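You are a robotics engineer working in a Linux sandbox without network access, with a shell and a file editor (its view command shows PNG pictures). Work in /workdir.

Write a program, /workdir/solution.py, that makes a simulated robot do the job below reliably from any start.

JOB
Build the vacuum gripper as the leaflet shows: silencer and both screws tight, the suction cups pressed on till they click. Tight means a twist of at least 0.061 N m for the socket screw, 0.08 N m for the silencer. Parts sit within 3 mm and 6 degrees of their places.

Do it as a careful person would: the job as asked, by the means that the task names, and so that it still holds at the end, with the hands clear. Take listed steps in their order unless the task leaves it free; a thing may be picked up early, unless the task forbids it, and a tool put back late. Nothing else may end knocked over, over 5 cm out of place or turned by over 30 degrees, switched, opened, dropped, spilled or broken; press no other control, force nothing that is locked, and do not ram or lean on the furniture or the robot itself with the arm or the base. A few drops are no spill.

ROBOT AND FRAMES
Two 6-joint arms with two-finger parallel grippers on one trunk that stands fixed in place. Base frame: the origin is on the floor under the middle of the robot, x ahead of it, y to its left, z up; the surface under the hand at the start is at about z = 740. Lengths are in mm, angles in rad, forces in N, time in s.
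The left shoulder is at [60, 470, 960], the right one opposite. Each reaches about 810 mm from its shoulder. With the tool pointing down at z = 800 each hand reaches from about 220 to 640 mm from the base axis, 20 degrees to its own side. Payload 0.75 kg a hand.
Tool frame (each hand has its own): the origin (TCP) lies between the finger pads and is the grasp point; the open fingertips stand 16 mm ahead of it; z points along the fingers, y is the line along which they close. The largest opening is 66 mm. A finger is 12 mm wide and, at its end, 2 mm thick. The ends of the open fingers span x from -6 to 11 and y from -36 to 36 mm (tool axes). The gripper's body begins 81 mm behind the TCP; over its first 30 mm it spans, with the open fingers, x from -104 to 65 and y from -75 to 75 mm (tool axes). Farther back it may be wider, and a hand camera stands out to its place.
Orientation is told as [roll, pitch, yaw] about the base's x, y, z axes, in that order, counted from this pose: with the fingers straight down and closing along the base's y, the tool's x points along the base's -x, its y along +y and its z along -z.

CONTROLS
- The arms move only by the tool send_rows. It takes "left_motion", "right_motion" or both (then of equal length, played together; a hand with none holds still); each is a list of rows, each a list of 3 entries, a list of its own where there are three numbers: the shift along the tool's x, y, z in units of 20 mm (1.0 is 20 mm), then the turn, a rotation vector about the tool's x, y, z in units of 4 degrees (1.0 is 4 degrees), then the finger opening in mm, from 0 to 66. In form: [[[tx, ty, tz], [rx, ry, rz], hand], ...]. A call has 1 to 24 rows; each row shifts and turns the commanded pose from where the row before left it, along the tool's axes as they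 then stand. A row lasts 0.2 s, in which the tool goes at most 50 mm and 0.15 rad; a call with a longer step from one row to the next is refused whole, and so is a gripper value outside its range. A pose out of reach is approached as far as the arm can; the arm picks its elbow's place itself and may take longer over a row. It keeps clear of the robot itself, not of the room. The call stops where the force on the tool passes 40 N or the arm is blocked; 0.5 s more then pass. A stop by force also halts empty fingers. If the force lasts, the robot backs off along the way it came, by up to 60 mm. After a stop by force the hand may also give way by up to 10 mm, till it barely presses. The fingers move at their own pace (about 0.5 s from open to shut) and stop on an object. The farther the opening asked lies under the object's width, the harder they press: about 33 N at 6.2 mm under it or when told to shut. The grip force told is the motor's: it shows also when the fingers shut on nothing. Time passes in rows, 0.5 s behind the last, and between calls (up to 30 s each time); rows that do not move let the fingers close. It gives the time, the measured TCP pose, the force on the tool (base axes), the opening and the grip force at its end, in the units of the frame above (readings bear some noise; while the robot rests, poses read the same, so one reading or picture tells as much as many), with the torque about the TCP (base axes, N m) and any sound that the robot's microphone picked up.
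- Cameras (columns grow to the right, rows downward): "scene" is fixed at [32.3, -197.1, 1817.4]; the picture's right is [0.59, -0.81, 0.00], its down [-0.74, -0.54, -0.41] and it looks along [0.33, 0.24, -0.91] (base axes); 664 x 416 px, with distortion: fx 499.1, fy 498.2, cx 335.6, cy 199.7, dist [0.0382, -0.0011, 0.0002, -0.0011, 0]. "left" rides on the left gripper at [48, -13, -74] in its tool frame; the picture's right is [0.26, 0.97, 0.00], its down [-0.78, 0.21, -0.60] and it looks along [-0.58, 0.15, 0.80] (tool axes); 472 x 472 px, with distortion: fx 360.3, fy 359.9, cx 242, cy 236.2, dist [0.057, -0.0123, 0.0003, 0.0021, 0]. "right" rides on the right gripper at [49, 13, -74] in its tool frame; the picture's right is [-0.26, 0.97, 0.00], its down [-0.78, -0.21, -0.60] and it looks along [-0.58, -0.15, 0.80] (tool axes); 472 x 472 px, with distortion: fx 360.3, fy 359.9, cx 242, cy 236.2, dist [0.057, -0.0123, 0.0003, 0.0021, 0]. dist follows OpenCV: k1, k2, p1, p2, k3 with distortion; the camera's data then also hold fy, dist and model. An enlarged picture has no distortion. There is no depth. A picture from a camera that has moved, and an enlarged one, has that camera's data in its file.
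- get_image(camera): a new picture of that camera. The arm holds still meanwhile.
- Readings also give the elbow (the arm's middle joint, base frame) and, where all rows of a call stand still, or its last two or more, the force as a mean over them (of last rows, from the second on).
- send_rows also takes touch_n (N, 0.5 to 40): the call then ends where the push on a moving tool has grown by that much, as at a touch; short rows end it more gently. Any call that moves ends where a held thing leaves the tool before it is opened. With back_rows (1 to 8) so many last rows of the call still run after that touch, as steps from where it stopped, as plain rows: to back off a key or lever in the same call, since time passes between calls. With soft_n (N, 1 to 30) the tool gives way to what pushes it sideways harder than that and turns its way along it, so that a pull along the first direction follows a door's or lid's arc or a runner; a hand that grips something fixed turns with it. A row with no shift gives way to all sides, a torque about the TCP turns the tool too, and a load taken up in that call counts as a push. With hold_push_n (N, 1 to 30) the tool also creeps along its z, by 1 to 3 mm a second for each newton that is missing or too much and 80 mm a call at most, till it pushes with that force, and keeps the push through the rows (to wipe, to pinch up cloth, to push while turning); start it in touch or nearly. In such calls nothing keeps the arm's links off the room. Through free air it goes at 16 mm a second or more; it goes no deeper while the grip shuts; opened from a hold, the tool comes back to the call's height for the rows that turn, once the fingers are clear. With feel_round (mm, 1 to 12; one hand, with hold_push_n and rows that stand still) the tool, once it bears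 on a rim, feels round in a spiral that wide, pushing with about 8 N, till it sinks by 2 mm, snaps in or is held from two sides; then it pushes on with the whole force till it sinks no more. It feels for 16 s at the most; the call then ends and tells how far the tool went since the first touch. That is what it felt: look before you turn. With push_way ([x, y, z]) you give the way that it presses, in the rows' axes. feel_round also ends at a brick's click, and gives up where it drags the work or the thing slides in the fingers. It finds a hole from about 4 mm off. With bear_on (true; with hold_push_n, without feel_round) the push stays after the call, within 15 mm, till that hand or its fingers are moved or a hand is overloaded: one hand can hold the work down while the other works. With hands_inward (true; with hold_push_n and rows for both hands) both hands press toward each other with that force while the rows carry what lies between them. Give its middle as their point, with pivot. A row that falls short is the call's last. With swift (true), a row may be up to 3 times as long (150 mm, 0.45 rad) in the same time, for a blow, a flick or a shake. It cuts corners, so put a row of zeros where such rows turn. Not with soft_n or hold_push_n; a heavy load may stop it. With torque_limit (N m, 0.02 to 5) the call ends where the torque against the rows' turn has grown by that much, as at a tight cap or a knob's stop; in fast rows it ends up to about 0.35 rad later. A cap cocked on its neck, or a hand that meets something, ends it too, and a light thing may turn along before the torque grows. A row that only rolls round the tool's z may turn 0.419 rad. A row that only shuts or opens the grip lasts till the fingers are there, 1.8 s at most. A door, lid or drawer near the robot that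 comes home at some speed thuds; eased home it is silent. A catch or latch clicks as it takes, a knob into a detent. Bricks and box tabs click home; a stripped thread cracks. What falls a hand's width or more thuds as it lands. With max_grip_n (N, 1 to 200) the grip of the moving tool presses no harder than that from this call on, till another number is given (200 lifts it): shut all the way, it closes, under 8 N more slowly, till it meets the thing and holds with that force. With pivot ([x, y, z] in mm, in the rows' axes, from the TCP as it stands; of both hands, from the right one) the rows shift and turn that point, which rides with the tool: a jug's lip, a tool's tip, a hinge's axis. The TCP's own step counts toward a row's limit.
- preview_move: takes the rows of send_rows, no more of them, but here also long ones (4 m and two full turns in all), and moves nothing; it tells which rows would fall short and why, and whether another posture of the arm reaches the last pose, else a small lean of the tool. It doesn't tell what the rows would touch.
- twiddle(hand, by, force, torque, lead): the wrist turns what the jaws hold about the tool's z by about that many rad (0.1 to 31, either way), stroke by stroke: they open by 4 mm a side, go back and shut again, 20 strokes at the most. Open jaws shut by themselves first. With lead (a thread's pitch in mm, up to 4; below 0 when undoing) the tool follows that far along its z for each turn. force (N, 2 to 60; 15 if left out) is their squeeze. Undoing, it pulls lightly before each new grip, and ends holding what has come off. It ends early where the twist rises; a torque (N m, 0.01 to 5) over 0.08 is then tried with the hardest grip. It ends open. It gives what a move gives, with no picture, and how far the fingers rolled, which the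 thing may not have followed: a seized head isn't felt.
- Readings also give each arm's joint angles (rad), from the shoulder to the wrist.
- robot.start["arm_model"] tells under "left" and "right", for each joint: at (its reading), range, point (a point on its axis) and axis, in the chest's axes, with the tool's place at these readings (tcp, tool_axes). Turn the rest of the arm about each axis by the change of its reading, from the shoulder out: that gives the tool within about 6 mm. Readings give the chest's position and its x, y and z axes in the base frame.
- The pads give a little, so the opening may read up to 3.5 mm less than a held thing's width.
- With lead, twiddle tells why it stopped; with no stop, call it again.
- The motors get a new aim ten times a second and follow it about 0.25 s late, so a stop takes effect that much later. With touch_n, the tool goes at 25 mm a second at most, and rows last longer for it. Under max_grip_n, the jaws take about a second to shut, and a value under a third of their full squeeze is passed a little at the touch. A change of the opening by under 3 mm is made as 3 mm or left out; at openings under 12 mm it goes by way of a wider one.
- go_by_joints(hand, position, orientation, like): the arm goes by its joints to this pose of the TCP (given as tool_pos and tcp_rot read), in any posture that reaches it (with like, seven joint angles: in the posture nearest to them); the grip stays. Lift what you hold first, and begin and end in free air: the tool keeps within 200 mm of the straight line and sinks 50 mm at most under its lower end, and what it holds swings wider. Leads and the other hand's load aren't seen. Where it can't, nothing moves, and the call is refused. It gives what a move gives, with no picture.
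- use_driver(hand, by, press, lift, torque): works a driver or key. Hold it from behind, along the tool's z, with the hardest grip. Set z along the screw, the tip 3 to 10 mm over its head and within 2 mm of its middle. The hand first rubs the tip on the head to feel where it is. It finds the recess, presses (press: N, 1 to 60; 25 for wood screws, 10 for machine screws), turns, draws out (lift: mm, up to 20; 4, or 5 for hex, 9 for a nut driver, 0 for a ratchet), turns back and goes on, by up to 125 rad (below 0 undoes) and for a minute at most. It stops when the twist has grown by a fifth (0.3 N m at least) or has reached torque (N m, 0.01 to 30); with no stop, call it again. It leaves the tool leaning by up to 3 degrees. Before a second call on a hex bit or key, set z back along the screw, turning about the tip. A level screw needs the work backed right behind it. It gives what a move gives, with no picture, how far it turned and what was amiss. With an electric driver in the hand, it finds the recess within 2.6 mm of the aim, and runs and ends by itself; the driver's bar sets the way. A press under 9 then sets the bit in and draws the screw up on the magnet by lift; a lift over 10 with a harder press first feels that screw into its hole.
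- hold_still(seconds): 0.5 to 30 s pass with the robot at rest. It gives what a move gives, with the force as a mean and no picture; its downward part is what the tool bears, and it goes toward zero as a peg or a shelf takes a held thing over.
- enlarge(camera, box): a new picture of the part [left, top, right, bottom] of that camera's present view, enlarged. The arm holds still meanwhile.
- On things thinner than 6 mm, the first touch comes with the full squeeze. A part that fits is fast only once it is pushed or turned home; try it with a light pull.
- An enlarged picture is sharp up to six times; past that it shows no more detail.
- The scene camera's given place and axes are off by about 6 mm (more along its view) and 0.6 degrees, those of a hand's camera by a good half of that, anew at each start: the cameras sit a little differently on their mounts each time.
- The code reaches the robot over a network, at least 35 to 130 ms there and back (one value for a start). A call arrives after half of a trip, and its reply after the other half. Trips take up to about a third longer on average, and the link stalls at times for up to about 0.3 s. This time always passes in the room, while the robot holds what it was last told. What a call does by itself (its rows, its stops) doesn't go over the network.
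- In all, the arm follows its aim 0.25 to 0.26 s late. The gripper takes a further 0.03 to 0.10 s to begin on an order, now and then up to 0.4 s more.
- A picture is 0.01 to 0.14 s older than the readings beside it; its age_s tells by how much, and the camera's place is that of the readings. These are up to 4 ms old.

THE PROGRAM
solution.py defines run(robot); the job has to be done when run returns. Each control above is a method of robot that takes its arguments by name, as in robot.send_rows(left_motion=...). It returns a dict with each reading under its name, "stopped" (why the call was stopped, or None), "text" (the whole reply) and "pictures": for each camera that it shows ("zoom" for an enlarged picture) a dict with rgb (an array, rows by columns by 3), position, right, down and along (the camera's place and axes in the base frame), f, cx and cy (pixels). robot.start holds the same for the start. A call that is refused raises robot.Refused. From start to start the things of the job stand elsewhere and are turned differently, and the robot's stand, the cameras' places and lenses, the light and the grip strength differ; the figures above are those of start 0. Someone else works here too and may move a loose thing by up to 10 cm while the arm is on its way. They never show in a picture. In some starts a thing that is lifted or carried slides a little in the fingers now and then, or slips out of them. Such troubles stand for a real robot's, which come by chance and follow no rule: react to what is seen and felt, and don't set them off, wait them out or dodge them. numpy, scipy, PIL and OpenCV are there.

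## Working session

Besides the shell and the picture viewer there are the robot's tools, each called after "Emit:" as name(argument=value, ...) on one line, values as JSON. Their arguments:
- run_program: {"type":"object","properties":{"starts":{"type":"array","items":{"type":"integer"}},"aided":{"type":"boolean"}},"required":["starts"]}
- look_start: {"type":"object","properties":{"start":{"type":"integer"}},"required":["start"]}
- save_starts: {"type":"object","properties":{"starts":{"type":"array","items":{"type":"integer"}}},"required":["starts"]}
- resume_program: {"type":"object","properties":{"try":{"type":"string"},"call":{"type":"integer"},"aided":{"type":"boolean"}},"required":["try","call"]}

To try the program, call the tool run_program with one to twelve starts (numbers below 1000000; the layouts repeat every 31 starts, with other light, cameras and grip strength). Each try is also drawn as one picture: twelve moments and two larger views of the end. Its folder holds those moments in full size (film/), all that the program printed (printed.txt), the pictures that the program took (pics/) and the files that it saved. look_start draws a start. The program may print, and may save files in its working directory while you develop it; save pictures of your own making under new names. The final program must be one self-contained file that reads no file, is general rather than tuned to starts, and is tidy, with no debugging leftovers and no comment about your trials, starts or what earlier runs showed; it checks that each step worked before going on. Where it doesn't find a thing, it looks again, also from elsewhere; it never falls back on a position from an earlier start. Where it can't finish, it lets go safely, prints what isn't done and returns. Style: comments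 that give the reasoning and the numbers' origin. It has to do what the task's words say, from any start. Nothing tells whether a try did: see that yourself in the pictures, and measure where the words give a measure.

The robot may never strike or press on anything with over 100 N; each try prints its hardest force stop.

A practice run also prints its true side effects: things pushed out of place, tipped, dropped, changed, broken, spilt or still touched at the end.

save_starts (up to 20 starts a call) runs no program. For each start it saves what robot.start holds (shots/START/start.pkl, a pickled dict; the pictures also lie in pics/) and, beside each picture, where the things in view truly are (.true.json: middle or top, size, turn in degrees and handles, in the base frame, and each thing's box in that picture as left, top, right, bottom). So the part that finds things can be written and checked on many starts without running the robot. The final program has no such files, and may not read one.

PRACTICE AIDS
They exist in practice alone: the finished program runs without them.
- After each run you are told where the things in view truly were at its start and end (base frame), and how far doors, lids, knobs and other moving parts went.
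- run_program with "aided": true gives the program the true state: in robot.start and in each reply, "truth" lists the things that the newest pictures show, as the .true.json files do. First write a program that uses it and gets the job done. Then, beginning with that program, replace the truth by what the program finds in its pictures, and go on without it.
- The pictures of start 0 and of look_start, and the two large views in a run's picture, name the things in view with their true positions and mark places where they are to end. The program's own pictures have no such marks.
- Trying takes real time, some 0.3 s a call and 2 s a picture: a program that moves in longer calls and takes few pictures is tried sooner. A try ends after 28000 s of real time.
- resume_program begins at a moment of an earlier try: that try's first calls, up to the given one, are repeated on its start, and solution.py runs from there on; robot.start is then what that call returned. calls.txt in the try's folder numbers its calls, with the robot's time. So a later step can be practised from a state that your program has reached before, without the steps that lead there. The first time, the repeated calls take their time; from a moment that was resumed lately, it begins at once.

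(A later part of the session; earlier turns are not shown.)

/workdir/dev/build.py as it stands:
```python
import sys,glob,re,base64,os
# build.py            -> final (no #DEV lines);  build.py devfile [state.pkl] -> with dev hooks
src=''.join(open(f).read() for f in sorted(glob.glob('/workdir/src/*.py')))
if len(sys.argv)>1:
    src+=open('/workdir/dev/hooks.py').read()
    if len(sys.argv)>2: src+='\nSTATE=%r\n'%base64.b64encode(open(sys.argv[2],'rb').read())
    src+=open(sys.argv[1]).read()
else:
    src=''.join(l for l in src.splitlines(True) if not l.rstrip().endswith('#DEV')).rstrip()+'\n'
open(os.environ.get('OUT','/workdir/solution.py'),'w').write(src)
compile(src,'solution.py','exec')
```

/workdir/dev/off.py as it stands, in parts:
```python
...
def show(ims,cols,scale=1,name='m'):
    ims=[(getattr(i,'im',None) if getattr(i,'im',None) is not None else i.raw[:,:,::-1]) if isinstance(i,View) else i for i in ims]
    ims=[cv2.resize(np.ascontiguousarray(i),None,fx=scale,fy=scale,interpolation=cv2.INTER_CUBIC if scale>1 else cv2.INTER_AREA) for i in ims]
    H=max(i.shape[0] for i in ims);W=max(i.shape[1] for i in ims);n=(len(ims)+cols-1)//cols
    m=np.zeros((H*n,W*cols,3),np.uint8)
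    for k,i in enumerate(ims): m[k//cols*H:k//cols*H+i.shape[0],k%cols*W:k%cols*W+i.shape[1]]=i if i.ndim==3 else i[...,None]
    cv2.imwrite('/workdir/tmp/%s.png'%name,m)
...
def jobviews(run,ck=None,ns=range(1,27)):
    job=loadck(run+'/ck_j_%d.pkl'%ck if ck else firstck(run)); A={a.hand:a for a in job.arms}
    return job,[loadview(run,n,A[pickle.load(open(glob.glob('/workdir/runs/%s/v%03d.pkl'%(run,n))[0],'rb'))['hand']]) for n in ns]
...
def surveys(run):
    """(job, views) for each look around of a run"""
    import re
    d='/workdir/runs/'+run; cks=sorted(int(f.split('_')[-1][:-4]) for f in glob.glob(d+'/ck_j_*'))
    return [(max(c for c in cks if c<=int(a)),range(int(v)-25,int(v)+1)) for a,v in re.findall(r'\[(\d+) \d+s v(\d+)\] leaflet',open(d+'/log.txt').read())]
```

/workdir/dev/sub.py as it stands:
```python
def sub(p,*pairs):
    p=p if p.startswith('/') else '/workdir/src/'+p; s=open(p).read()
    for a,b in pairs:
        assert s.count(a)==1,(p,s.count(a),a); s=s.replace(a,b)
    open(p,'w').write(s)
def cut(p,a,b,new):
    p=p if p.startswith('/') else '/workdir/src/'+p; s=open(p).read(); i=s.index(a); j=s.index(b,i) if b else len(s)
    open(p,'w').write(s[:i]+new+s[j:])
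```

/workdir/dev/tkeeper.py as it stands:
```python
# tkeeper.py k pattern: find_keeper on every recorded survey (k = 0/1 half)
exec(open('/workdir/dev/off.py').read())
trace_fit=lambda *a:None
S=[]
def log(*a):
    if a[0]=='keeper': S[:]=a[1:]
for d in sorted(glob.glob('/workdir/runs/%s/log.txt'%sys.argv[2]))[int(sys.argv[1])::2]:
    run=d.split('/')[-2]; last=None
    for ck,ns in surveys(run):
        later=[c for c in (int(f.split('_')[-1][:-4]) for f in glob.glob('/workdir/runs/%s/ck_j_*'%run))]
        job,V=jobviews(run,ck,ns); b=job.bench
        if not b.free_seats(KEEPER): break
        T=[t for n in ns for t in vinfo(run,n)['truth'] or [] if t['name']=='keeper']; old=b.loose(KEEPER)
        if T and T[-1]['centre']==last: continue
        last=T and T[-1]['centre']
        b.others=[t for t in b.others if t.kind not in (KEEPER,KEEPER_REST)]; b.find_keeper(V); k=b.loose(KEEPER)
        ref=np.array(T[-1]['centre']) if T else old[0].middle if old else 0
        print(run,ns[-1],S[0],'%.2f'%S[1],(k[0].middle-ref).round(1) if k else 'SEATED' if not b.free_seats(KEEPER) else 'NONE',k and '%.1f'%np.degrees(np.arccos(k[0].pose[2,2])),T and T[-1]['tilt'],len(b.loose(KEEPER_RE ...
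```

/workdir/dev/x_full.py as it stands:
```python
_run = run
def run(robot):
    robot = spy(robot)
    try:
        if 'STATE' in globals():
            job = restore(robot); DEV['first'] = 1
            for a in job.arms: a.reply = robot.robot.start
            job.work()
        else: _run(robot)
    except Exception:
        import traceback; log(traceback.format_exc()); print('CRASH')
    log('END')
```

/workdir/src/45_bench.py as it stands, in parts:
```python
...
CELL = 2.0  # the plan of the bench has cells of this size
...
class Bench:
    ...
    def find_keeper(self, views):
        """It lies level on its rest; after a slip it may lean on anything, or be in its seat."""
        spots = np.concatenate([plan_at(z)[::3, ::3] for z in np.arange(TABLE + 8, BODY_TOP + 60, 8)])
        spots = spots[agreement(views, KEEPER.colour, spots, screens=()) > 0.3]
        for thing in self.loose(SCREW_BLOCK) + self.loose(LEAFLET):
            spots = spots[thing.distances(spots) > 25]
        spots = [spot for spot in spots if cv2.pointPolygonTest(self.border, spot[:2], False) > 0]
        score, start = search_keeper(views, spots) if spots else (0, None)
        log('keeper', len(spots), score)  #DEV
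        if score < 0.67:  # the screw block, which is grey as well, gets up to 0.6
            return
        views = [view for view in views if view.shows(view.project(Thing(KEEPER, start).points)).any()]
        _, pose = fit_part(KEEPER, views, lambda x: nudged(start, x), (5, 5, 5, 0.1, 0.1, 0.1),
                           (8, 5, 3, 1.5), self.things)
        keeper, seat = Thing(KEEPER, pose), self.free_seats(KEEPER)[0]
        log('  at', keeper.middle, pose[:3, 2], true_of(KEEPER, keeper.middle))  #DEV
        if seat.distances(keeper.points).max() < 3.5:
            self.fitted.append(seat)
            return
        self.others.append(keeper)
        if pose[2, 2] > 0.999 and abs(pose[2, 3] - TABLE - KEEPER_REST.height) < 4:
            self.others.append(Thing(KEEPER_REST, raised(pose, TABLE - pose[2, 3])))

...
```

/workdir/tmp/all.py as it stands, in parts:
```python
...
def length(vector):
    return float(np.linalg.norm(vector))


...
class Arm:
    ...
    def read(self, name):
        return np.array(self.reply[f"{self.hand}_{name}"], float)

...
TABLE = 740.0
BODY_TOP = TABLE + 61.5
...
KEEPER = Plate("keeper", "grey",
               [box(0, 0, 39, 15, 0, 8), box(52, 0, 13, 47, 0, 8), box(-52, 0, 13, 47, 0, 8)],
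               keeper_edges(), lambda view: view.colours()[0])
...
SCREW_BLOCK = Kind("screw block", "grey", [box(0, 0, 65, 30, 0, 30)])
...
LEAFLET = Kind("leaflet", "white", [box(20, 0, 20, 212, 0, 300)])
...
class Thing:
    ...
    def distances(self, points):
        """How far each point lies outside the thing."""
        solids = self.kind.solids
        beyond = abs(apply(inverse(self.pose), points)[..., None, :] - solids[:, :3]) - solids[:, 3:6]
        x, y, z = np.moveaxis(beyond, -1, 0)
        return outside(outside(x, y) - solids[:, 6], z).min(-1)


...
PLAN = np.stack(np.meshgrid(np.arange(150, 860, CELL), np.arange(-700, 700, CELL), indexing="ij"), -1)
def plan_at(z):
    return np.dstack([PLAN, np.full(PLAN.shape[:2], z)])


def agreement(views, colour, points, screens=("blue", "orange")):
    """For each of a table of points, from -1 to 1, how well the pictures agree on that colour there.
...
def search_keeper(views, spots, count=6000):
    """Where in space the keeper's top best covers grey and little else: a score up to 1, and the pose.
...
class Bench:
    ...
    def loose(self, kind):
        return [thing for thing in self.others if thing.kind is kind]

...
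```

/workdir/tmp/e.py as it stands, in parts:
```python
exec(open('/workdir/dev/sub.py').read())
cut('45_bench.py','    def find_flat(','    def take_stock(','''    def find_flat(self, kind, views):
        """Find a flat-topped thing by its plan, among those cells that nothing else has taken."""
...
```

View /workdir/tmp/m.png

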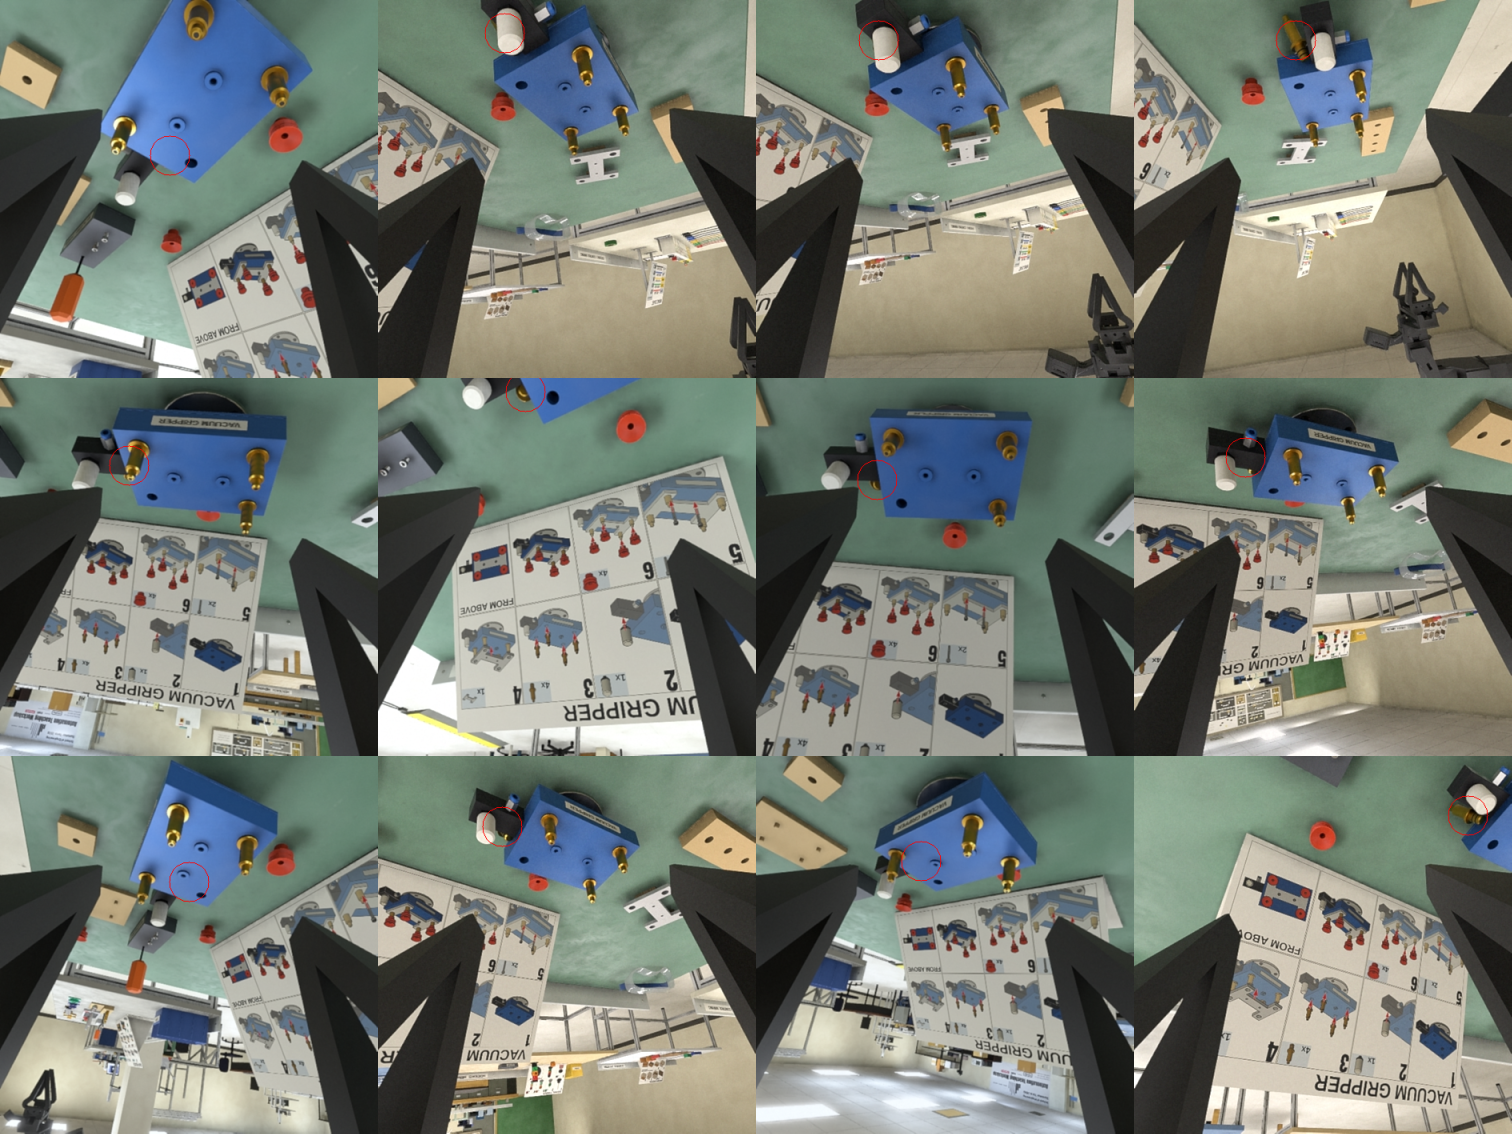

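```bash
cd /workdir && sleep 120; cat tmp/k0.txt; cat tmp/k1.txt | head -30; cat src/40_parts.py; cat dev/thold2.py
```

```text
030_start34 26 20753 0.95 [10.1  1.4 -1.1] 0.2 0 1
030_start46 26 8650 0.94 [ 8.7 -5.5 -0.5] 0.1 0 1
030_start49 26 30505 0.94 [-0.7 -1.  -0.9] 0.1 0 1
030_start54 26 27865 0.81 [ 2.9 -0.8 -0.1] 0.1 0 1
030_start56 26 21000 0.91 [11.1 -0.9  0. ] 0.5 0 1
030_start60 26 25132 0.94 [-3.1 -1.  -0.6] 0.0 0 1
031_start100 26 26279 0.92 [-0.2  0.5 -0.7] 0.2 [] 1
031_start100 80 23810 0.91 [302.6 232.2 743. ] 0.6 [] 0
031_start102 26 12300 0.87 [ 0.5 -0.6 -0.8] 0.0 [] 1
031_start104 26 15614 0.94 [-0.4  0.2 -0.7] 0.1 [] 1
031_start106 26 24987 0.63 NONE [] [] 0
031_start108 26 10130 0.93 [ 0.2  0.9 -0.8] 0.2 [] 1
031_start110 26 21206 0.95 [ 1.4 -0.9 -0.2] 0.1 [] 1
032_start112 26 20574 0.94 [ 0.3 -0.  -1.2] 0.1 [] 1
032_start114 26 16481 0.95 [ 1.5  0.6 -0.7] 0.1 [] 1
032_start116 26 29901 0.81 [ 0.3  0.6 -0.3] 0.3 [] 1
034_start129 26 14281 0.95 [-3.  -3.  -0.4] 0.2 0 1
034_start129 110 11420 0.93 [-3.1 -2.6 -0.6] 0.2 0 1
034_start129 138 11062 0.81 [-3.3 -1.8 -0.6] 0.2 180 0
034_start129 166 10622 0.81 [-3.4 -2.1 -0.9] 0.4 180 0
034_start129 194 12217 0.89 [-3.8 -2.4 -0.4] 0.0 180 0
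034_start134 26 15730 0.96 [ 1.8  0.9 -0.8] 0.2 0 1
034_start134 114 11396 0.96 [ 1.6  1.4 -1.2] 0.1 0 1
034_start134 142 11609 0.96 [ 2.   0.7 -1.1] 0.1 0 1
034_start134 170 19852 0.82 [ 2.6  1.4 -0.7] 0.1 0 0
034_start134 226 10820 0.80 [ 2.8  0.5 -0.9] 0.1 0 0
034_start136 26 19980 0.90 [-1.3  0.2 -0.5] 0.2 0 1
034_start138 26 15162 0.93 [ 4.9 -4.  -0.3] 0.1 0 1
034_start138 113 13309 0.91 [ 5.5 -4.2 -0.6] 5.9 6 0
034_start138 141 14150 0.93 [ 5.  -4.  -0.9] 8.1 8 0
034_start138 169 19736 0.91 [ 5.1 -4.2 -0.6] 0.0 0 0
034_start138 197 13270 0.91 [ 5.4 -4.2 -0.8] 0.0 0 0
034_start138 225 13073 0.91 [ 5.2 -4.4 -1. ] 0.0 0 0
034_start140 26 12608 0.93 [ 2.   5.5 -0.9] 0.2 0 1
034_start140 113 8426 0.94 [ 2.1  5.2 -1.2] 0.2 0 1
034_start140 141 10114 0.94 [ 2.7  5.5 -1.4] 0.2 0 1
034_start140 169 15488 0.93 [ 1.6  5.2 -1. ] 0.2 0 1
034_start185 26 11990 0.92 [ 4.3  1.9 -1.3] 0.3 0 1
# ---------------------------------------------------------------------------------------------
# The things on the bench. Each has its origin in the middle of its underside, and z up; for a
# part that is the end that goes in first.
# ---------------------------------------------------------------------------------------------


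def box(x, y, half_x, half_y, bottom, top):
    """A solid: its middle, its half sizes, and the radius that is added to it in plan."""
    return x, y, (bottom + top) / 2, half_x, half_y, (top - bottom) / 2, 0.0


def cylinder(x, y, radius, bottom, top):
    return *box(x, y, 0, 0, bottom, top)[:6], radius


class Kind:
    """A kind of thing: its colour, and the solids that the hands must keep clear of."""

    def __init__(self, name, colour, solids):
        self.name, self.colour, self.solids = name, colour, np.array(solids, float)
        self.height = (self.solids[:, 2] + self.solids[:, 5]).max()

    def hulls(self):
        """Sets of points whose convex hulls make up the thing."""
        corners = np.array(list(itertools.product((1, -1), repeat=3)))
        return [(solid[:3] + corners[:, None] * solid[3:6]
                 + round_edge((0, 0, 0), solid[6], 12)[:, 0]).reshape(-1, 3) for solid in self.solids]


class Turned(Kind):
    """A kind of round part.

    profile lists (height, radius) of what has the part's colour; rests, the tilts in degrees at
    which it can lie; mix, the shares of red, green and blue in which it outshines its background.
    """

    def __init__(self, name, colour, solids, profile, rests, mix=None, ceiling=255):
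        super().__init__(name, colour, solids)
        self.profile, self.rests = np.array(profile, float), np.radians(rests)
        self.mix, self.ceiling = np.array(mix, np.float32), ceiling
        self.rings = np.array([round_edge((0, 0, z), r, 16)[:, 0] for z, r in self.profile])

    def hulls(self):
        return np.concatenate([self.rings[:-1], self.rings[1:]], 1)

    def resting(self, tilt, yaw, middle, floor):
        """The part's pose on a level floor, with its middle above the given one."""
        turn = about_z(yaw) @ about_y(tilt)
        place = middle[:2] - turn[:2, 2] * self.height / 2
        return frame(turn, (*place, floor - min(0, *self.profile @ (np.cos(tilt), -np.sin(tilt)))))

    def plane(self, view):
        return np.minimum(np.tensordot(self.mix, view.colours(), 1), self.ceiling)

    def radius_at(self, z):
        return np.interp(z, *self.profile.T, left=-1, right=-1)

    def outline(self, in_camera):
        """The silhouette: those rims and flanks that the camera's rays only graze."""
        eye = np.linalg.inv(in_camera)[:3, 3]
        closed = np.r_[self.profile[:1] * (1, 0), self.profile, self.profile[-1:] * (1, 0)]
        sides = unit(np.diff(closed, axis=0))
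        edges = []
        for (z, r), (rise, widening) in zip(self.profile, sides[:-1] + sides[1:]):
            rim = round_edge((0, 0, z), r, int(5 * r) + 12)
            rim[:, 2] = rim[:, 2] * rise - UP * widening
            edges.append(rim)
        for (z0, r0), (z1, r1) in zip(self.profile, self.profile[1:]):
            grazing = (r0 - (r1 - r0) / max(z1 - z0, 1e-6) * (z0 - eye[2])) / max(length(eye[:2]), 1e-6)
            if z1 - z0 > 2 and abs(grazing) < 1:
                for side in (1, -1):
                    out = about_z(bearing(eye) + side * np.arccos(grazing))[:, 0]
                    edges.append(straight_edge(out * r0 + UP * z0, out * r1 + UP * z1, out,
                                               int((z1 - z0) * length(unit(eye)[:2])) + 1))
        edges = np.concatenate(edges)
        steps = np.linspace(-1, 1, 60)
        on_rays = edges[:, :1] + unit(edges[:, :1] - eye) * (45 * steps * abs(steps))[:, None]
        depth = self.radius_at(on_rays[..., 2]) - np.linalg.norm(on_rays[..., :2], axis=2)
        return edges[depth.max(1) < 0.03]


class Steel(Turned):
    """A shiny part has no colour of its own; it only differs from its background."""

    def plane(self, view):
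        red, green, blue = view.colours()
        return 0.6 * green + 1j * (2 * red - green - blue)


class Plate(Kind):
    """A kind of flat thing, known by the edges of its top."""

    def __init__(self, name, colour, solids, edges, plane):
        super().__init__(name, colour, solids)
        self.edges, self.plane = edges, plane

    def outline(self, _):
        return self.edges


def keeper_edges(z=8):
    """The keeper is H-shaped: two crossbars, joined by a spine along x."""
    edges = []
    for s in (1, -1):
        edges += [straight_edge((s * 65, -47, z), (s * 65, 47, z), (s, 0, 0), 30),
                  straight_edge((-39, s * 15, z), (39, s * 15, z), (0, s, 0), 26),
                  round_edge((s * 24, 0, z), 2.9, 14, hole=True)]
        for t in (1, -1):
            edges += [straight_edge((s * 39, t * 47, z), (s * 65, t * 47, z), (0, t, 0), 9),
                      straight_edge((s * 39, t * 15, z), (s * 39, t * 47, z), (-s, 0, 0), 10),
                      round_edge((s * 52, t * 34, z), 6.75, 24, hole=True)]
    return np.concatenate(edges)


STEM = Turned("stem", "brass", [cylinder(0, 0, 6.25, 0, 52), cylinder(0, 0, 9.5, 16, 18.6)],
              [(0, 4.8), (1, 5.85), (16, 5.85), (16.01, 9.5), (18.6, 9.5), (18.61, 6.25),
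               (42.7, 6.25), (44, 5), (44.01, 3.5), (50.7, 3.5), (52, 2.3)],
              rests=(0, 98), mix=(0.5, 0, -1), ceiling=5)
CUP = Turned("suction cup", "red", [cylinder(0, 0, 8.5, 0, 10), cylinder(0, 0, 15.5, 10, 28)],
             [(0, 8.5), (9, 8.5), (12.5, 14.45), (13.6, 14.45), (17, 10), (19.5, 14.45),
              (20.6, 14.45), (23.5, 10), (28, 16)], rests=(0, 87, 180), mix=(1, -1, 0))
SILENCER = Turned("silencer", "white", [cylinder(0, 0, 4, 0, 6), cylinder(0, 0, 9.7, 6, 41)],
                  [(12.4, 9.5), (39, 9.5), (41, 7.5)], rests=(0, 90, 180), mix=(1, -0.7, 0))
SCREW = Steel("screw", "steel", [cylinder(0, 0, 2.5, 0, 33), cylinder(0, 0, 4.25, 33, 38)],
              [(0, 2), (0.5, 2.45), (33, 2.45), (33.01, 4.25), (38, 4.25)],
              rests=(0, 87, 180))
KEEPER = Plate("keeper", "grey",
               [box(0, 0, 39, 15, 0, 8), box(52, 0, 13, 47, 0, 8), box(-52, 0, 13, 47, 0, 8)],
               keeper_edges(), lambda view: view.colours()[0])
KEEPER_REST = Kind("keeper rest", None, [box(0, 0, 57, 22, 0, 12)])
# The plate, the flange that it stands on, the ejector and its hose fitting.
BODY = Plate("body", "blue", [box(0, 0, *BODY_HALF, -27, 0), cylinder(0, 0, 48, -62, -27),
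                              box(100, 0, 28, 14, -32, -10), box(90, -23, 6, 10, -27, -15)],
             BODY_EDGES, blueness)
BOARDS = [Kind("peg board", "wood", [box(0, 0, 60, 60, 0, 8)]),
          Kind("stem board", "wood", [box(0, 0, 100, 30, 0, 22)]),
          Kind("silencer block", "wood", [box(0, 0, 22, 22, 0, 14)])]
SCREW_BLOCK = Kind("screw block", "grey", [box(0, 0, 65, 30, 0, 30)])
HOLDERS = BOARDS + [KEEPER_REST, SCREW_BLOCK]
SCREWS_IN_BLOCK = [frame(place=(x, 0, 4)) for x in (-45, -12)]
DRIVER_IN_BLOCK = frame(place=(39, 0, 4))
DRIVER = Kind("hex driver", "orange", [cylinder(0, 0, 3, 26, 58), cylinder(0, 0, 17, 58, 126)])
# The leaflet's origin is in the middle of its lower edge, z runs up the sheet, x goes behind it.
LEAFLET = Kind("leaflet", "white", [box(20, 0, 20, 212, 0, 300)])
LEAFLET_LEAN = np.radians(27)


class Thing:
    def __init__(self, kind, pose):
        self.kind, self.pose = kind, pose

    @property
    def middle(self):
        return apply(self.pose, UP * self.kind.height / 2)

    @property
    def points(self):
        return apply(self.pose, np.concatenate(self.kind.hulls())[::5])

    def silhouette(self, view):
        to_camera = inverse(view.camera) @ self.pose
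        hulls = [apply(to_camera, hull) for hull in self.kind.hulls()]
        return view.filled([view.pixels(hull) for hull in hulls if hull[:, 2].max() > 20])

    def outline(self, in_camera, covers):
        """The edges that a camera sees past some other things."""
        edges = self.kind.outline(in_camera)
        points, eye = apply(self.pose, edges[:, 0]), apply(self.pose, inverse(in_camera)[:3, 3])
        steps = np.arange(1, 130, 3.0)
        rays = points[:, None] + unit(eye - points)[:, None] * steps[:, None]
        doubt = np.minimum(0.15 * steps - 0.5, 2)  # what only touches the thing hides nothing
        seen = np.ones(len(edges), bool)
        for cover in covers:
            if cover.distances(rays[::5, ::5]).min(initial=99) < 25:
                seen &= (cover.distances(rays) > doubt).all(1)
        return edges[seen]

    def distances(self, points):
        """How far each point lies outside the thing."""
        solids = self.kind.solids
        beyond = abs(apply(inverse(self.pose), points)[..., None, :] - solids[:, :3]) - solids[:, 3:6]
        x, y, z = np.moveaxis(beyond, -1, 0)
        return outside(outside(x, y) - solids[:, 6], z).min(-1)


def outside(a, b):
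    """The distance from a corner, given how far a point lies beyond each of its two faces."""
    return np.hypot(np.maximum(a, 0), np.maximum(b, 0)) + np.minimum(np.maximum(a, b), 0)


def fit_part(kind, views, placed, spread, reaches, covers=()):
    """The fit of a part that lies still while it is pictured, and its pose, which is placed(x).

    covers are things that may stand in front of it.
    """
    part = Thing(kind, placed(np.zeros(len(spread))))
    seen = [(view, kind.plane(view), grown(view.fingers, 3), inverse(view.camera)) for view in views]

    def sights(x):
        pose = placed(x)
        return [(view, plane, hidden, to_camera @ pose) for view, plane, hidden, to_camera in seen]

    fit = Fit(sights, lambda pose: part.outline(pose, covers), spread, reaches)
    return fit, placed(fit.x)


def fit_resting(part, views, reaches, spread=(5, 5, 0.1), covers=()):
    """Correct the place and yaw of a part that rests on something level, and return the fit."""
    start, middle = shifted(part.pose, -part.middle), part.middle
    has_yaw = part.kind is KEEPER or abs(part.pose[2, 2]) < 0.9
    fit, part.pose = fit_part(part.kind, views, lambda x: frame(about_z(x[3]), middle + x[:3]) @ start,
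                              (*spread, 0.2 if has_yaw else 1e-6), reaches, covers)
    return fit


# replays check_hold on logged views and compares with the truth: thold2.py runs...
exec(open('/workdir/dev/off.py').read())
import re
K={k.name:k for k in SEATINGS}; trace_fit=lambda *a:None
R={}
def trace_hold(arm,view,fit,hold): R['r']+=[(fit.count,fit.share,Thing(arm.held.kind,view.tool@hold))]
for run in sys.argv[1:]:
  for d in sorted(glob.glob('/workdir/runs/'+run)):
    run=os.path.basename(d); rows=[]
    for n in sorted({int(m[1]) for l in open(d+'/log.txt') if (m:=re.match(r'\[\d+ \d+s v(\d+)\] hold',l))}):
        v=loadview(run,n); a=v.arm; I=vinfo(run,n); name,pose=I['held']
        a.reply={a.hand+'_grip_width':v.opening}; a.held=Thing(K[name],pose); m0=apply(v.tool,a.held.middle); R['r']=[]
        T=[np.array(t['centre']) for t in I['truth'] if t['name']==TN.get(name,name)]
        if not T: continue
        t=min(T,key=lambda t:length(t-m0)); check_hold(a,v)
        if length(t-m0)<45: rows.append((n,name,a.hand,m0-t,apply(v.tool,a.held.middle)-t,R['r'],t,v))
    for n,name,h,e0,e1,r,t,v in rows:
        off=np.median([x[3] for x in rows if x[2]==h],0)
        if length(e0-off)>3.5 or length(e1-off)>3.5 or (len(r)>1 and '-v' in sys.argv):
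            print(run[1:3],run[9:],n,name[:5],'w%.1f'%v.opening,'before',(e0-off).round(0),'after',(e1-off).round(0),' | '.join('%d %.2f L%.2f e%.0f'%(c,s,likeness(p,[v]),length(p.middle-t-off)) for c,s,p in r))
```

```bash
cd /workdir && cat > tmp/t52.py <<'E'
exec(open('/workdir/dev/off.py').read())
import time
for run in sys.argv[1:]:
    job,views=jobviews(run,*surveys(run)[0]); self=job.bench; k=self.loose(KEEPER)[0]
    spots = np.concatenate([plan_at(z)[::3, ::3] for z in np.arange(TABLE + 8, BODY_TOP + 60, 8)])
    spots = spots[agreement(views, KEEPER.colour, spots, screens=()) > 0.3]
    for thing in self.loose(SCREW_BLOCK) + self.loose(LEAFLET):
        spots = spots[thing.distances(spots) > 25]
    spots = [spot for spot in spots if cv2.pointPolygonTest(self.border, spot[:2], False) > 0]
    S=np.array(spots); print(run,len(spots),(k.distances(S)<5).sum(),k.middle)
    for i in range(8):
        t=time.time(); s,p=search_keeper(views,spots); print('%.2f'%s,p[:3,3].round(),'%.1f'%(time.time()-t))
    im=np.zeros(PLAN.shape[:2]+(3,),np.uint8)
    for q in S: im[int((q[0]-150)/2):int((q[0]-150)/2)+3,int((q[1]+700)/2):int((q[1]+700)/2)+3]+=np.uint8(12)
    show([im],1,2)
E
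OMP_NUM_THREADS=1 python3 tmp/t52.py 031_start106
```

```text
031_start106 24987 552 [608. 210. 756.]
0.94 [610. 211. 749.] 7.2
0.94 [612. 210. 749.] 7.0
0.94 [612. 210. 749.] 6.6
0.94 [611. 210. 749.] 6.4
0.94 [610. 211. 749.] 6.2
0.94 [610. 211. 749.] 6.8
0.94 [610. 211. 749.] 6.8
0.94 [610. 211. 749.] 7.0
```

View /workdir/tmp/m.png

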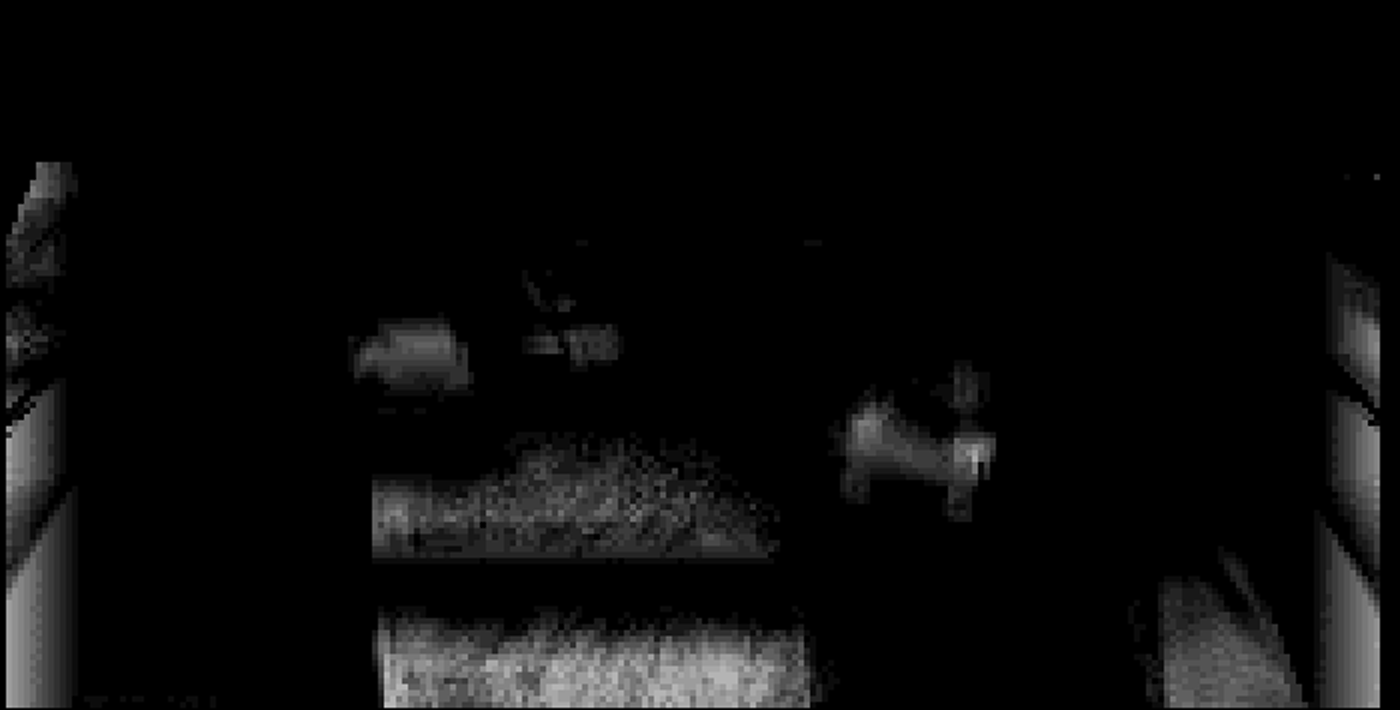

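```bash
cd /workdir && pkill -f tkeeper; sleep 1; pkill -f tkeeper; cat tmp/k0.txt | tail -8; python3 - <<'E'
exec(open('/workdir/dev/sub.py').read())
sub('45_bench.py',("""        spots = np.concatenate([plan_at(z)[::3, ::3] for z in np.arange(TABLE + 8, BODY_TOP + 60, 8)])
""","""        # It hides the mat, but nowhere over more than a finger's length.
        cells = (self.mat < 0) & (cv2.distanceTransform(np.uint8(self.mat < 0.5), cv2.DIST_L2, 3) < 60 / CELL)
        spots = np.concatenate([plan_at(z)[cells][::7] for z in np.arange(TABLE + 8, BODY_TOP + 60, 8)])
"""))
E
sed -i 's/    spots = np.concatenate(\[plan_at(z)\[::3, ::3\] for/    cells = (self.mat < 0) \& (cv2.distanceTransform(np.uint8(self.mat < 0.5), cv2.DIST_L2, 3) < 60 \/ CELL)\n    spots = np.concatenate([plan_at(z)[cells][::7] for/; s/range(8)/range(2)/' tmp/t52.py; OMP_NUM_THREADS=1 python3 tmp/t52.py 031_start106; grep -n "def grown" -A6 src/30_vision.py
```

```text
031_start108 26 10130 0.93 [ 0.2  0.9 -0.8] 0.2 [] 1
031_start110 26 21206 0.95 [ 1.4 -0.9 -0.2] 0.1 [] 1
032_start112 26 20574 0.94 [ 0.3 -0.  -1.2] 0.1 [] 1
032_start114 26 16481 0.95 [ 1.5  0.6 -0.7] 0.1 [] 1
032_start116 26 29901 0.81 [ 0.3  0.6 -0.3] 0.3 [] 1
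032_start118 26 23541 0.91 [ 0.  -0.6  0.1] 0.4 [] 1
032_start120 26 7371 0.91 [ 0.1 -0.6 -0.6] 0.2 [] 1
032_start122 26 19840 0.94 [-0.1  0.8  0.2] 0.1 [] 1
94:def grown(mask, by):
95-    size = 2 * int(round(by)) + 1
96-    disc = cv2.getStructuringElement(cv2.MORPH_ELLIPSE, (size, size))
97-    return cv2.dilate(mask.astype(np.uint8), disc) > 0
98-
99-
100-# An outline is an array of samples along a thing's edges. Each holds a point, the edge's directionTraceback (most recent call last):
  File "/workdir/tmp/t52.py", line 7, in <module>
    spots = spots[agreement(views, KEEPER.colour, spots, screens=()) > 0.3]
                  ~~~~~~~~~^^^^^^^^^^^^^^^^^^^^^^^^^^^^^^^^^^^^^^^^^
  File "/workdir/tmp/all.py", line 1007, in agreement
    vote = cv2.remap(np.float32(telling * (2 * view.masks[colour] - 1)),
                     np.float32(view.pixels(in_camera)), None, cv2.INTER_NEAREST)
cv2.error: OpenCV(4.12.0) /io/opencv/modules/imgproc/src/imgwarp.cpp:1713: error: (-215:Assertion failed) dst.cols < SHRT_MAX && dst.rows < SHRT_MAX && src.cols < SHRT_MAX && src.rows < SHRT_MAX in function 'remap'
```

View /workdir/tmp/m.png

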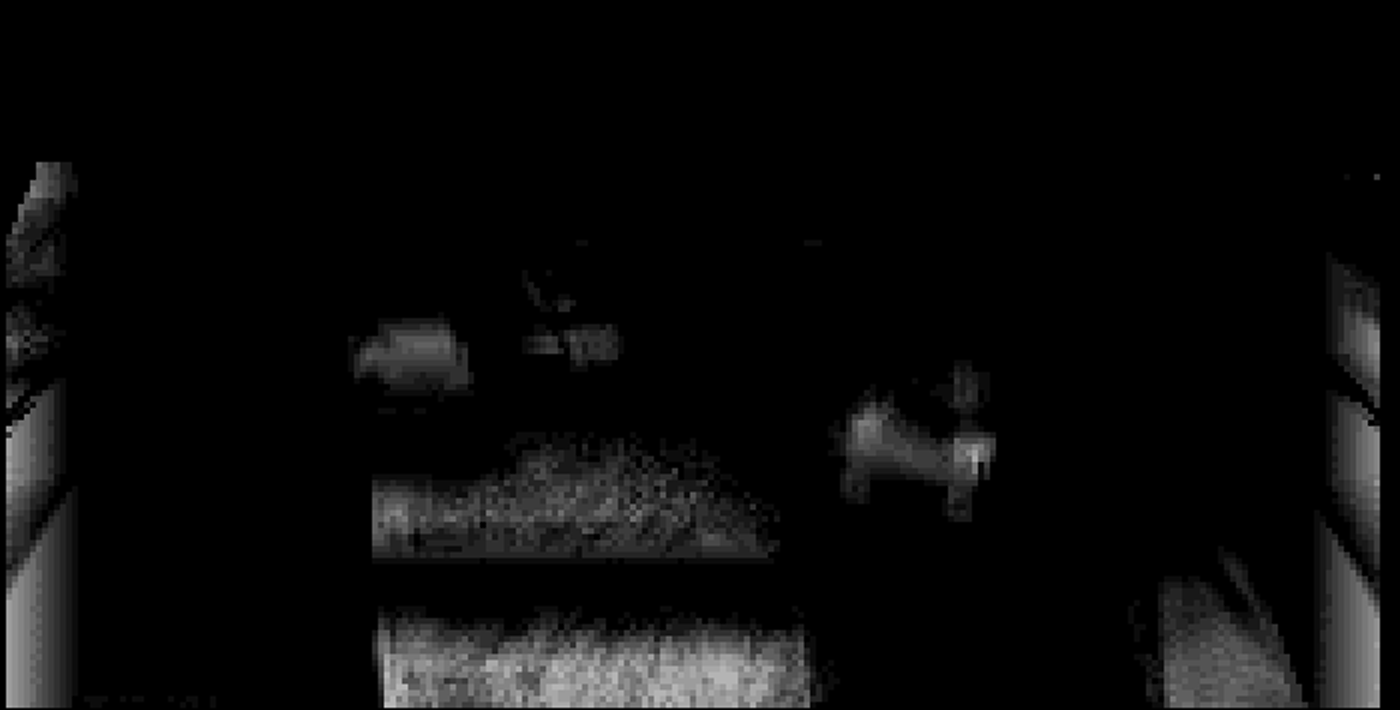

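```bash
cd /workdir && python3 - <<'E'
exec(open('/workdir/dev/sub.py').read())
cut('45_bench.py',"        # It hides the mat, but nowhere","        for thing in self.loose(SCREW_BLOCK) + self.loose(LEAFLET):",
"""        possible = ((self.mat < 0.5) & (PLAN[..., 0] < 740))[::3, ::3]  # not bare, and within reach
        layers = [plan_at(z)[::3, ::3] for z in np.arange(TABLE + 8, BODY_TOP + 60, 8)]
        spots = np.concatenate([layer[possible & (agreement(views, KEEPER.colour, layer, ()) > 0.3)]
                                for layer in layers])
""")
sub('45_bench.py',("""        score, start = search_keeper(views, spots) if spots else (0, None)
""","""        if not spots:
            return
        score, start = max((search_keeper(views, spots) for _ in range(2)), key=first)
"""))
E
sed -n '/def find_keeper/,/def take_stock/p' src/45_bench.py
export OMP_NUM_THREADS=1; (timeout 560 python3 dev/tkeeper.py 0 '034*' > tmp/k0.txt 2>&1 &) ; timeout 560 python3 dev/tkeeper.py 1 '034*' > tmp/k1.txt 2>&1; sleep 5; cat tmp/k0.txt tmp/k1.txt
```

```text
    def find_keeper(self, views):
        """It lies level on its rest; after a slip it may lean on anything, or be in its seat."""
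        possible = ((self.mat < 0.5) & (PLAN[..., 0] < 740))[::3, ::3]  # not bare, and within reach
        layers = [plan_at(z)[::3, ::3] for z in np.arange(TABLE + 8, BODY_TOP + 60, 8)]
        spots = np.concatenate([layer[possible & (agreement(views, KEEPER.colour, layer, ()) > 0.3)]
                                for layer in layers])
        for thing in self.loose(SCREW_BLOCK) + self.loose(LEAFLET):
            spots = spots[thing.distances(spots) > 25]
        spots = [spot for spot in spots if cv2.pointPolygonTest(self.border, spot[:2], False) > 0]
        if not spots:
            return
        score, start = max((search_keeper(views, spots) for _ in range(2)), key=first)
        log('keeper', len(spots), score)  #DEV
        if score < 0.67:  # the screw block, which is grey as well, gets up to 0.6
            return
        views = [view for view in views if view.shows(view.project(Thing(KEEPER, start).points)).any()]
        _, pose = fit_part(KEEPER, views, lambda x: nudged(start, x), (5, 5, 5, 0.1, 0.1, 0.1),
                           (8, 5, 3, 1.5), self.things)
        keeper, seat = Thing(KEEPER, pose), self.free_seats(KEEPER)[0]
        log('  at', keeper.middle, pose[:3, 2], true_of(KEEPER, keeper.middle))  #DEV
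        if seat.distances(keeper.points).max() < 3.5:
            self.fitted.append(seat)
            return
        self.others.append(keeper)
        if pose[2, 2] > 0.999 and abs(pose[2, 3] - TABLE - KEEPER_REST.height) < 4:
            self.others.append(Thing(KEEPER_REST, raised(pose, TABLE - pose[2, 3])))

    def take_stock(self, views):
034_start125 26 2129 0.95 [ 3.3 -2.1 -1.1] 0.4 0 1
034_start130 26 5767 0.90 [ 4.7 -4.  -0.6] 0.2 0 1
034_start130 83 4250 0.80 [ 3.3 -3.4 -0.7] 38.5 39 0
034_start130 111 4649 0.85 [ 3.  -2.9  0. ] 32.7 33 0
034_start130 167 5145 0.83 [ 3.9 -3.1 -1. ] 6.9 7 0
034_start135 26 5164 0.95 [-0.2  0.9 -0.7] 0.1 0 1
034_start135 110 2240 0.91 [ 0.1  0.6 -0.5] 10.4 11 0
034_start135 166 3555 0.90 [ 0.6  0.4 -0.7] 9.2 9 0
034_start135 194 3000 0.91 [ 0.8  0.8 -0.6] 9.8 10 0
034_start137 26 2740 0.94 [ 0.5 -5.3 -0.6] 0.0 0 1
034_start137 110 2144 0.92 [-0.9 -5.3 -1. ] 5.1 5 0
034_start137 138 2342 0.91 [-0.6 -5.1 -0.8] 4.1 4 0
034_start137 166 2079 0.82 [-1.2 -5.3  0. ] 37.5 37 0
034_start139 26 1732 0.93 [ 9.8 -2.9 -1.8] 0.4 0 1
034_start139 110 1772 0.91 [ 9.5 -4.  -1.3] 0.3 0 1
034_start139 138 1246 0.90 [ 8.8 -3.9 -0.9] 6.7 7 0
034_start139 166 1594 0.90 [ 9.3 -3.2 -1.4] 6.8 7 0
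034_start139 222 1548 0.91 [ 9.1 -3.8 -1.2] 6.7 7 0
034_start154 26 2762 0.93 [ 4.4  1.2 -1.2] 0.1 0 1
034_start129 26 2456 0.95 [-3.  -3.  -0.4] 0.2 0 1
034_start129 110 2464 0.93 [-3.2 -2.6 -0.6] 0.2 0 1
034_start129 138 1028 0.81 [-3.3 -1.8 -0.6] 0.2 180 0
034_start129 166 2011 0.81 [-3.4 -2.1 -0.9] 0.4 180 0
034_start129 194 3292 0.90 [-3.8 -2.4 -0.4] 0.0 180 0
034_start134 26 4527 0.96 [ 1.8  0.9 -0.8] 0.2 0 1
034_start134 114 3944 0.96 [ 1.6  1.4 -1.2] 0.1 0 1
034_start134 142 3499 0.96 [ 2.   0.7 -1.1] 0.1 0 1
034_start134 170 2408 0.82 [ 2.6  1.4 -0.7] 0.1 0 0
034_start134 226 3049 0.80 [ 2.8  0.5 -0.9] 0.1 0 0
034_start136 26 2441 0.90 [-1.3  0.2 -0.5] 0.2 0 1
034_start138 26 2297 0.93 [ 5.  -4.  -0.3] 0.1 0 1
034_start138 113 2310 0.91 [ 5.5 -4.2 -0.6] 5.9 6 0
034_start138 141 1968 0.93 [ 5.  -4.  -0.9] 8.1 8 0
034_start138 169 1643 0.91 [ 5.1 -4.2 -0.6] 0.0 0 0
034_start138 197 1669 0.91 [ 5.4 -4.2 -0.8] 0.0 0 0
034_start138 225 1837 0.91 [ 5.2 -4.4 -1. ] 0.0 0 0
034_start140 26 2396 0.93 [ 2.   5.5 -0.9] 0.2 0 1
034_start140 113 1835 0.94 [ 2.1  5.2 -1.2] 0.1 0 1
034_start140 141 1775 0.94 [ 2.7  5.5 -1.4] 0.2 0 1
034_start140 169 1288 0.93 [ 1.6  5.2 -1. ] 0.2 0 1
034_start185 26 2641 0.93 [ 4.3  1.8 -1.3] 0.3 0 1
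```

```bash
cd /workdir && python3 dev/build.py dev/x_full.py; python3 dev/names.py; OMP_NUM_THREADS=1 python3 dev/fake.py '027_start4/ck_j_57.pkl' | grep -v Trying | tail -3; python3 dev/build.py; python3 dev/names.py; awk 'length>104' solution.py; wc solution.py; grep -n "log(\|trace_\|DEV\|true_of\|pickle\|open(" solution.py; python3 -c "import solution"; sed -n 1,60p solution.py
```

```text
undefined STATE in restore
unused: ['time']
unknown attrs: ['BytesIO', 'Pickler', 'SPREAD', 'Unpickler', '__dict__', '__module__', 'b64decode', 'choice', 'decompress', 'default_rng', 'enlarge', 'exc_info', 'format_exc', 'getvalue', 'normal', 'send_rows', 'stdout', 'suppress', 'uniform', 'write']
unused attrs: ['__getattr__', 'persistent_id', 'persistent_load', 'reducer_override']
[1179 1682s v80] MOVE suction cup right [ 629. -208.  754.] -> [ 585. -105.  844.]  w 30 cost 1.0 pick 32/539 [ 0.6  0.7 -1. ] put 32/537 [-0.   0.6  0. ]
[1195 1702s v85] MOVE suction cup right [389.  -2. 754.] -> [ 517. -105.  844.]  w 30 cost 0.5 pick 16/519 [ 0.   0.7 -0. ] put 16/539 [-0.   1.   0.1]
done 1722.4000000000106 1211
unused: []
unknown attrs: ['Refused', 'SPREAD', 'choice', 'default_rng', 'enlarge', 'normal', 'send_rows', 'start', 'suppress', 'uniform']
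unused attrs: []
  2251  13243 105478 solution.py
461:        r, b = np.log(red / green), np.log(blue / green)
1322:    ratios = np.log(upper / upper[:, 1:2])
"""Builds the vacuum gripper of the leaflet: silencer, four stems, keeper, two screws, four cups.

Poses are 4 x 4 matrices in the base frame; lengths are in mm and angles in rad.
"""
import contextlib
import functools
import itertools

import cv2
import numpy as np
from scipy import ndimage
from scipy.optimize import least_squares, linear_sum_assignment
from scipy.spatial.transform import Rotation

# ---------------------------------------------------------------------------------------------
# Geometry
# ---------------------------------------------------------------------------------------------

UP = np.array([0.0, 0.0, 1.0])
TOOL_DOWN = np.diag([-1.0, 1.0, -1.0])  # the tool's axes at roll = pitch = yaw = 0


class Trouble(Exception):
    """A step did not work; whoever catches it looks again, tries anew or gives up."""


def first(pair):
    return pair[0]


def frame(turn=None, place=(0, 0, 0)):
    pose = np.eye(4)
    if turn is not None:
        pose[:3, :3] = turn
    pose[:3, 3] = place
    return pose


def inverse(pose):
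    return frame(pose[:3, :3].T, -pose[:3, :3].T @ pose[:3, 3])


def apply(pose, points):
    return np.asarray(points, float) @ pose[:3, :3].T + pose[:3, 3]


def shifted(pose, by):
    return frame(pose[:3, :3], pose[:3, 3] + by)


def raised(pose, height):
    return shifted(pose, UP * height)


def turn_by(vector):
    return cv2.Rodrigues(np.asarray(vector, float))[0]


def turn_vector(turn):
    return Rotation.from_matrix(turn).as_rotvec()
```

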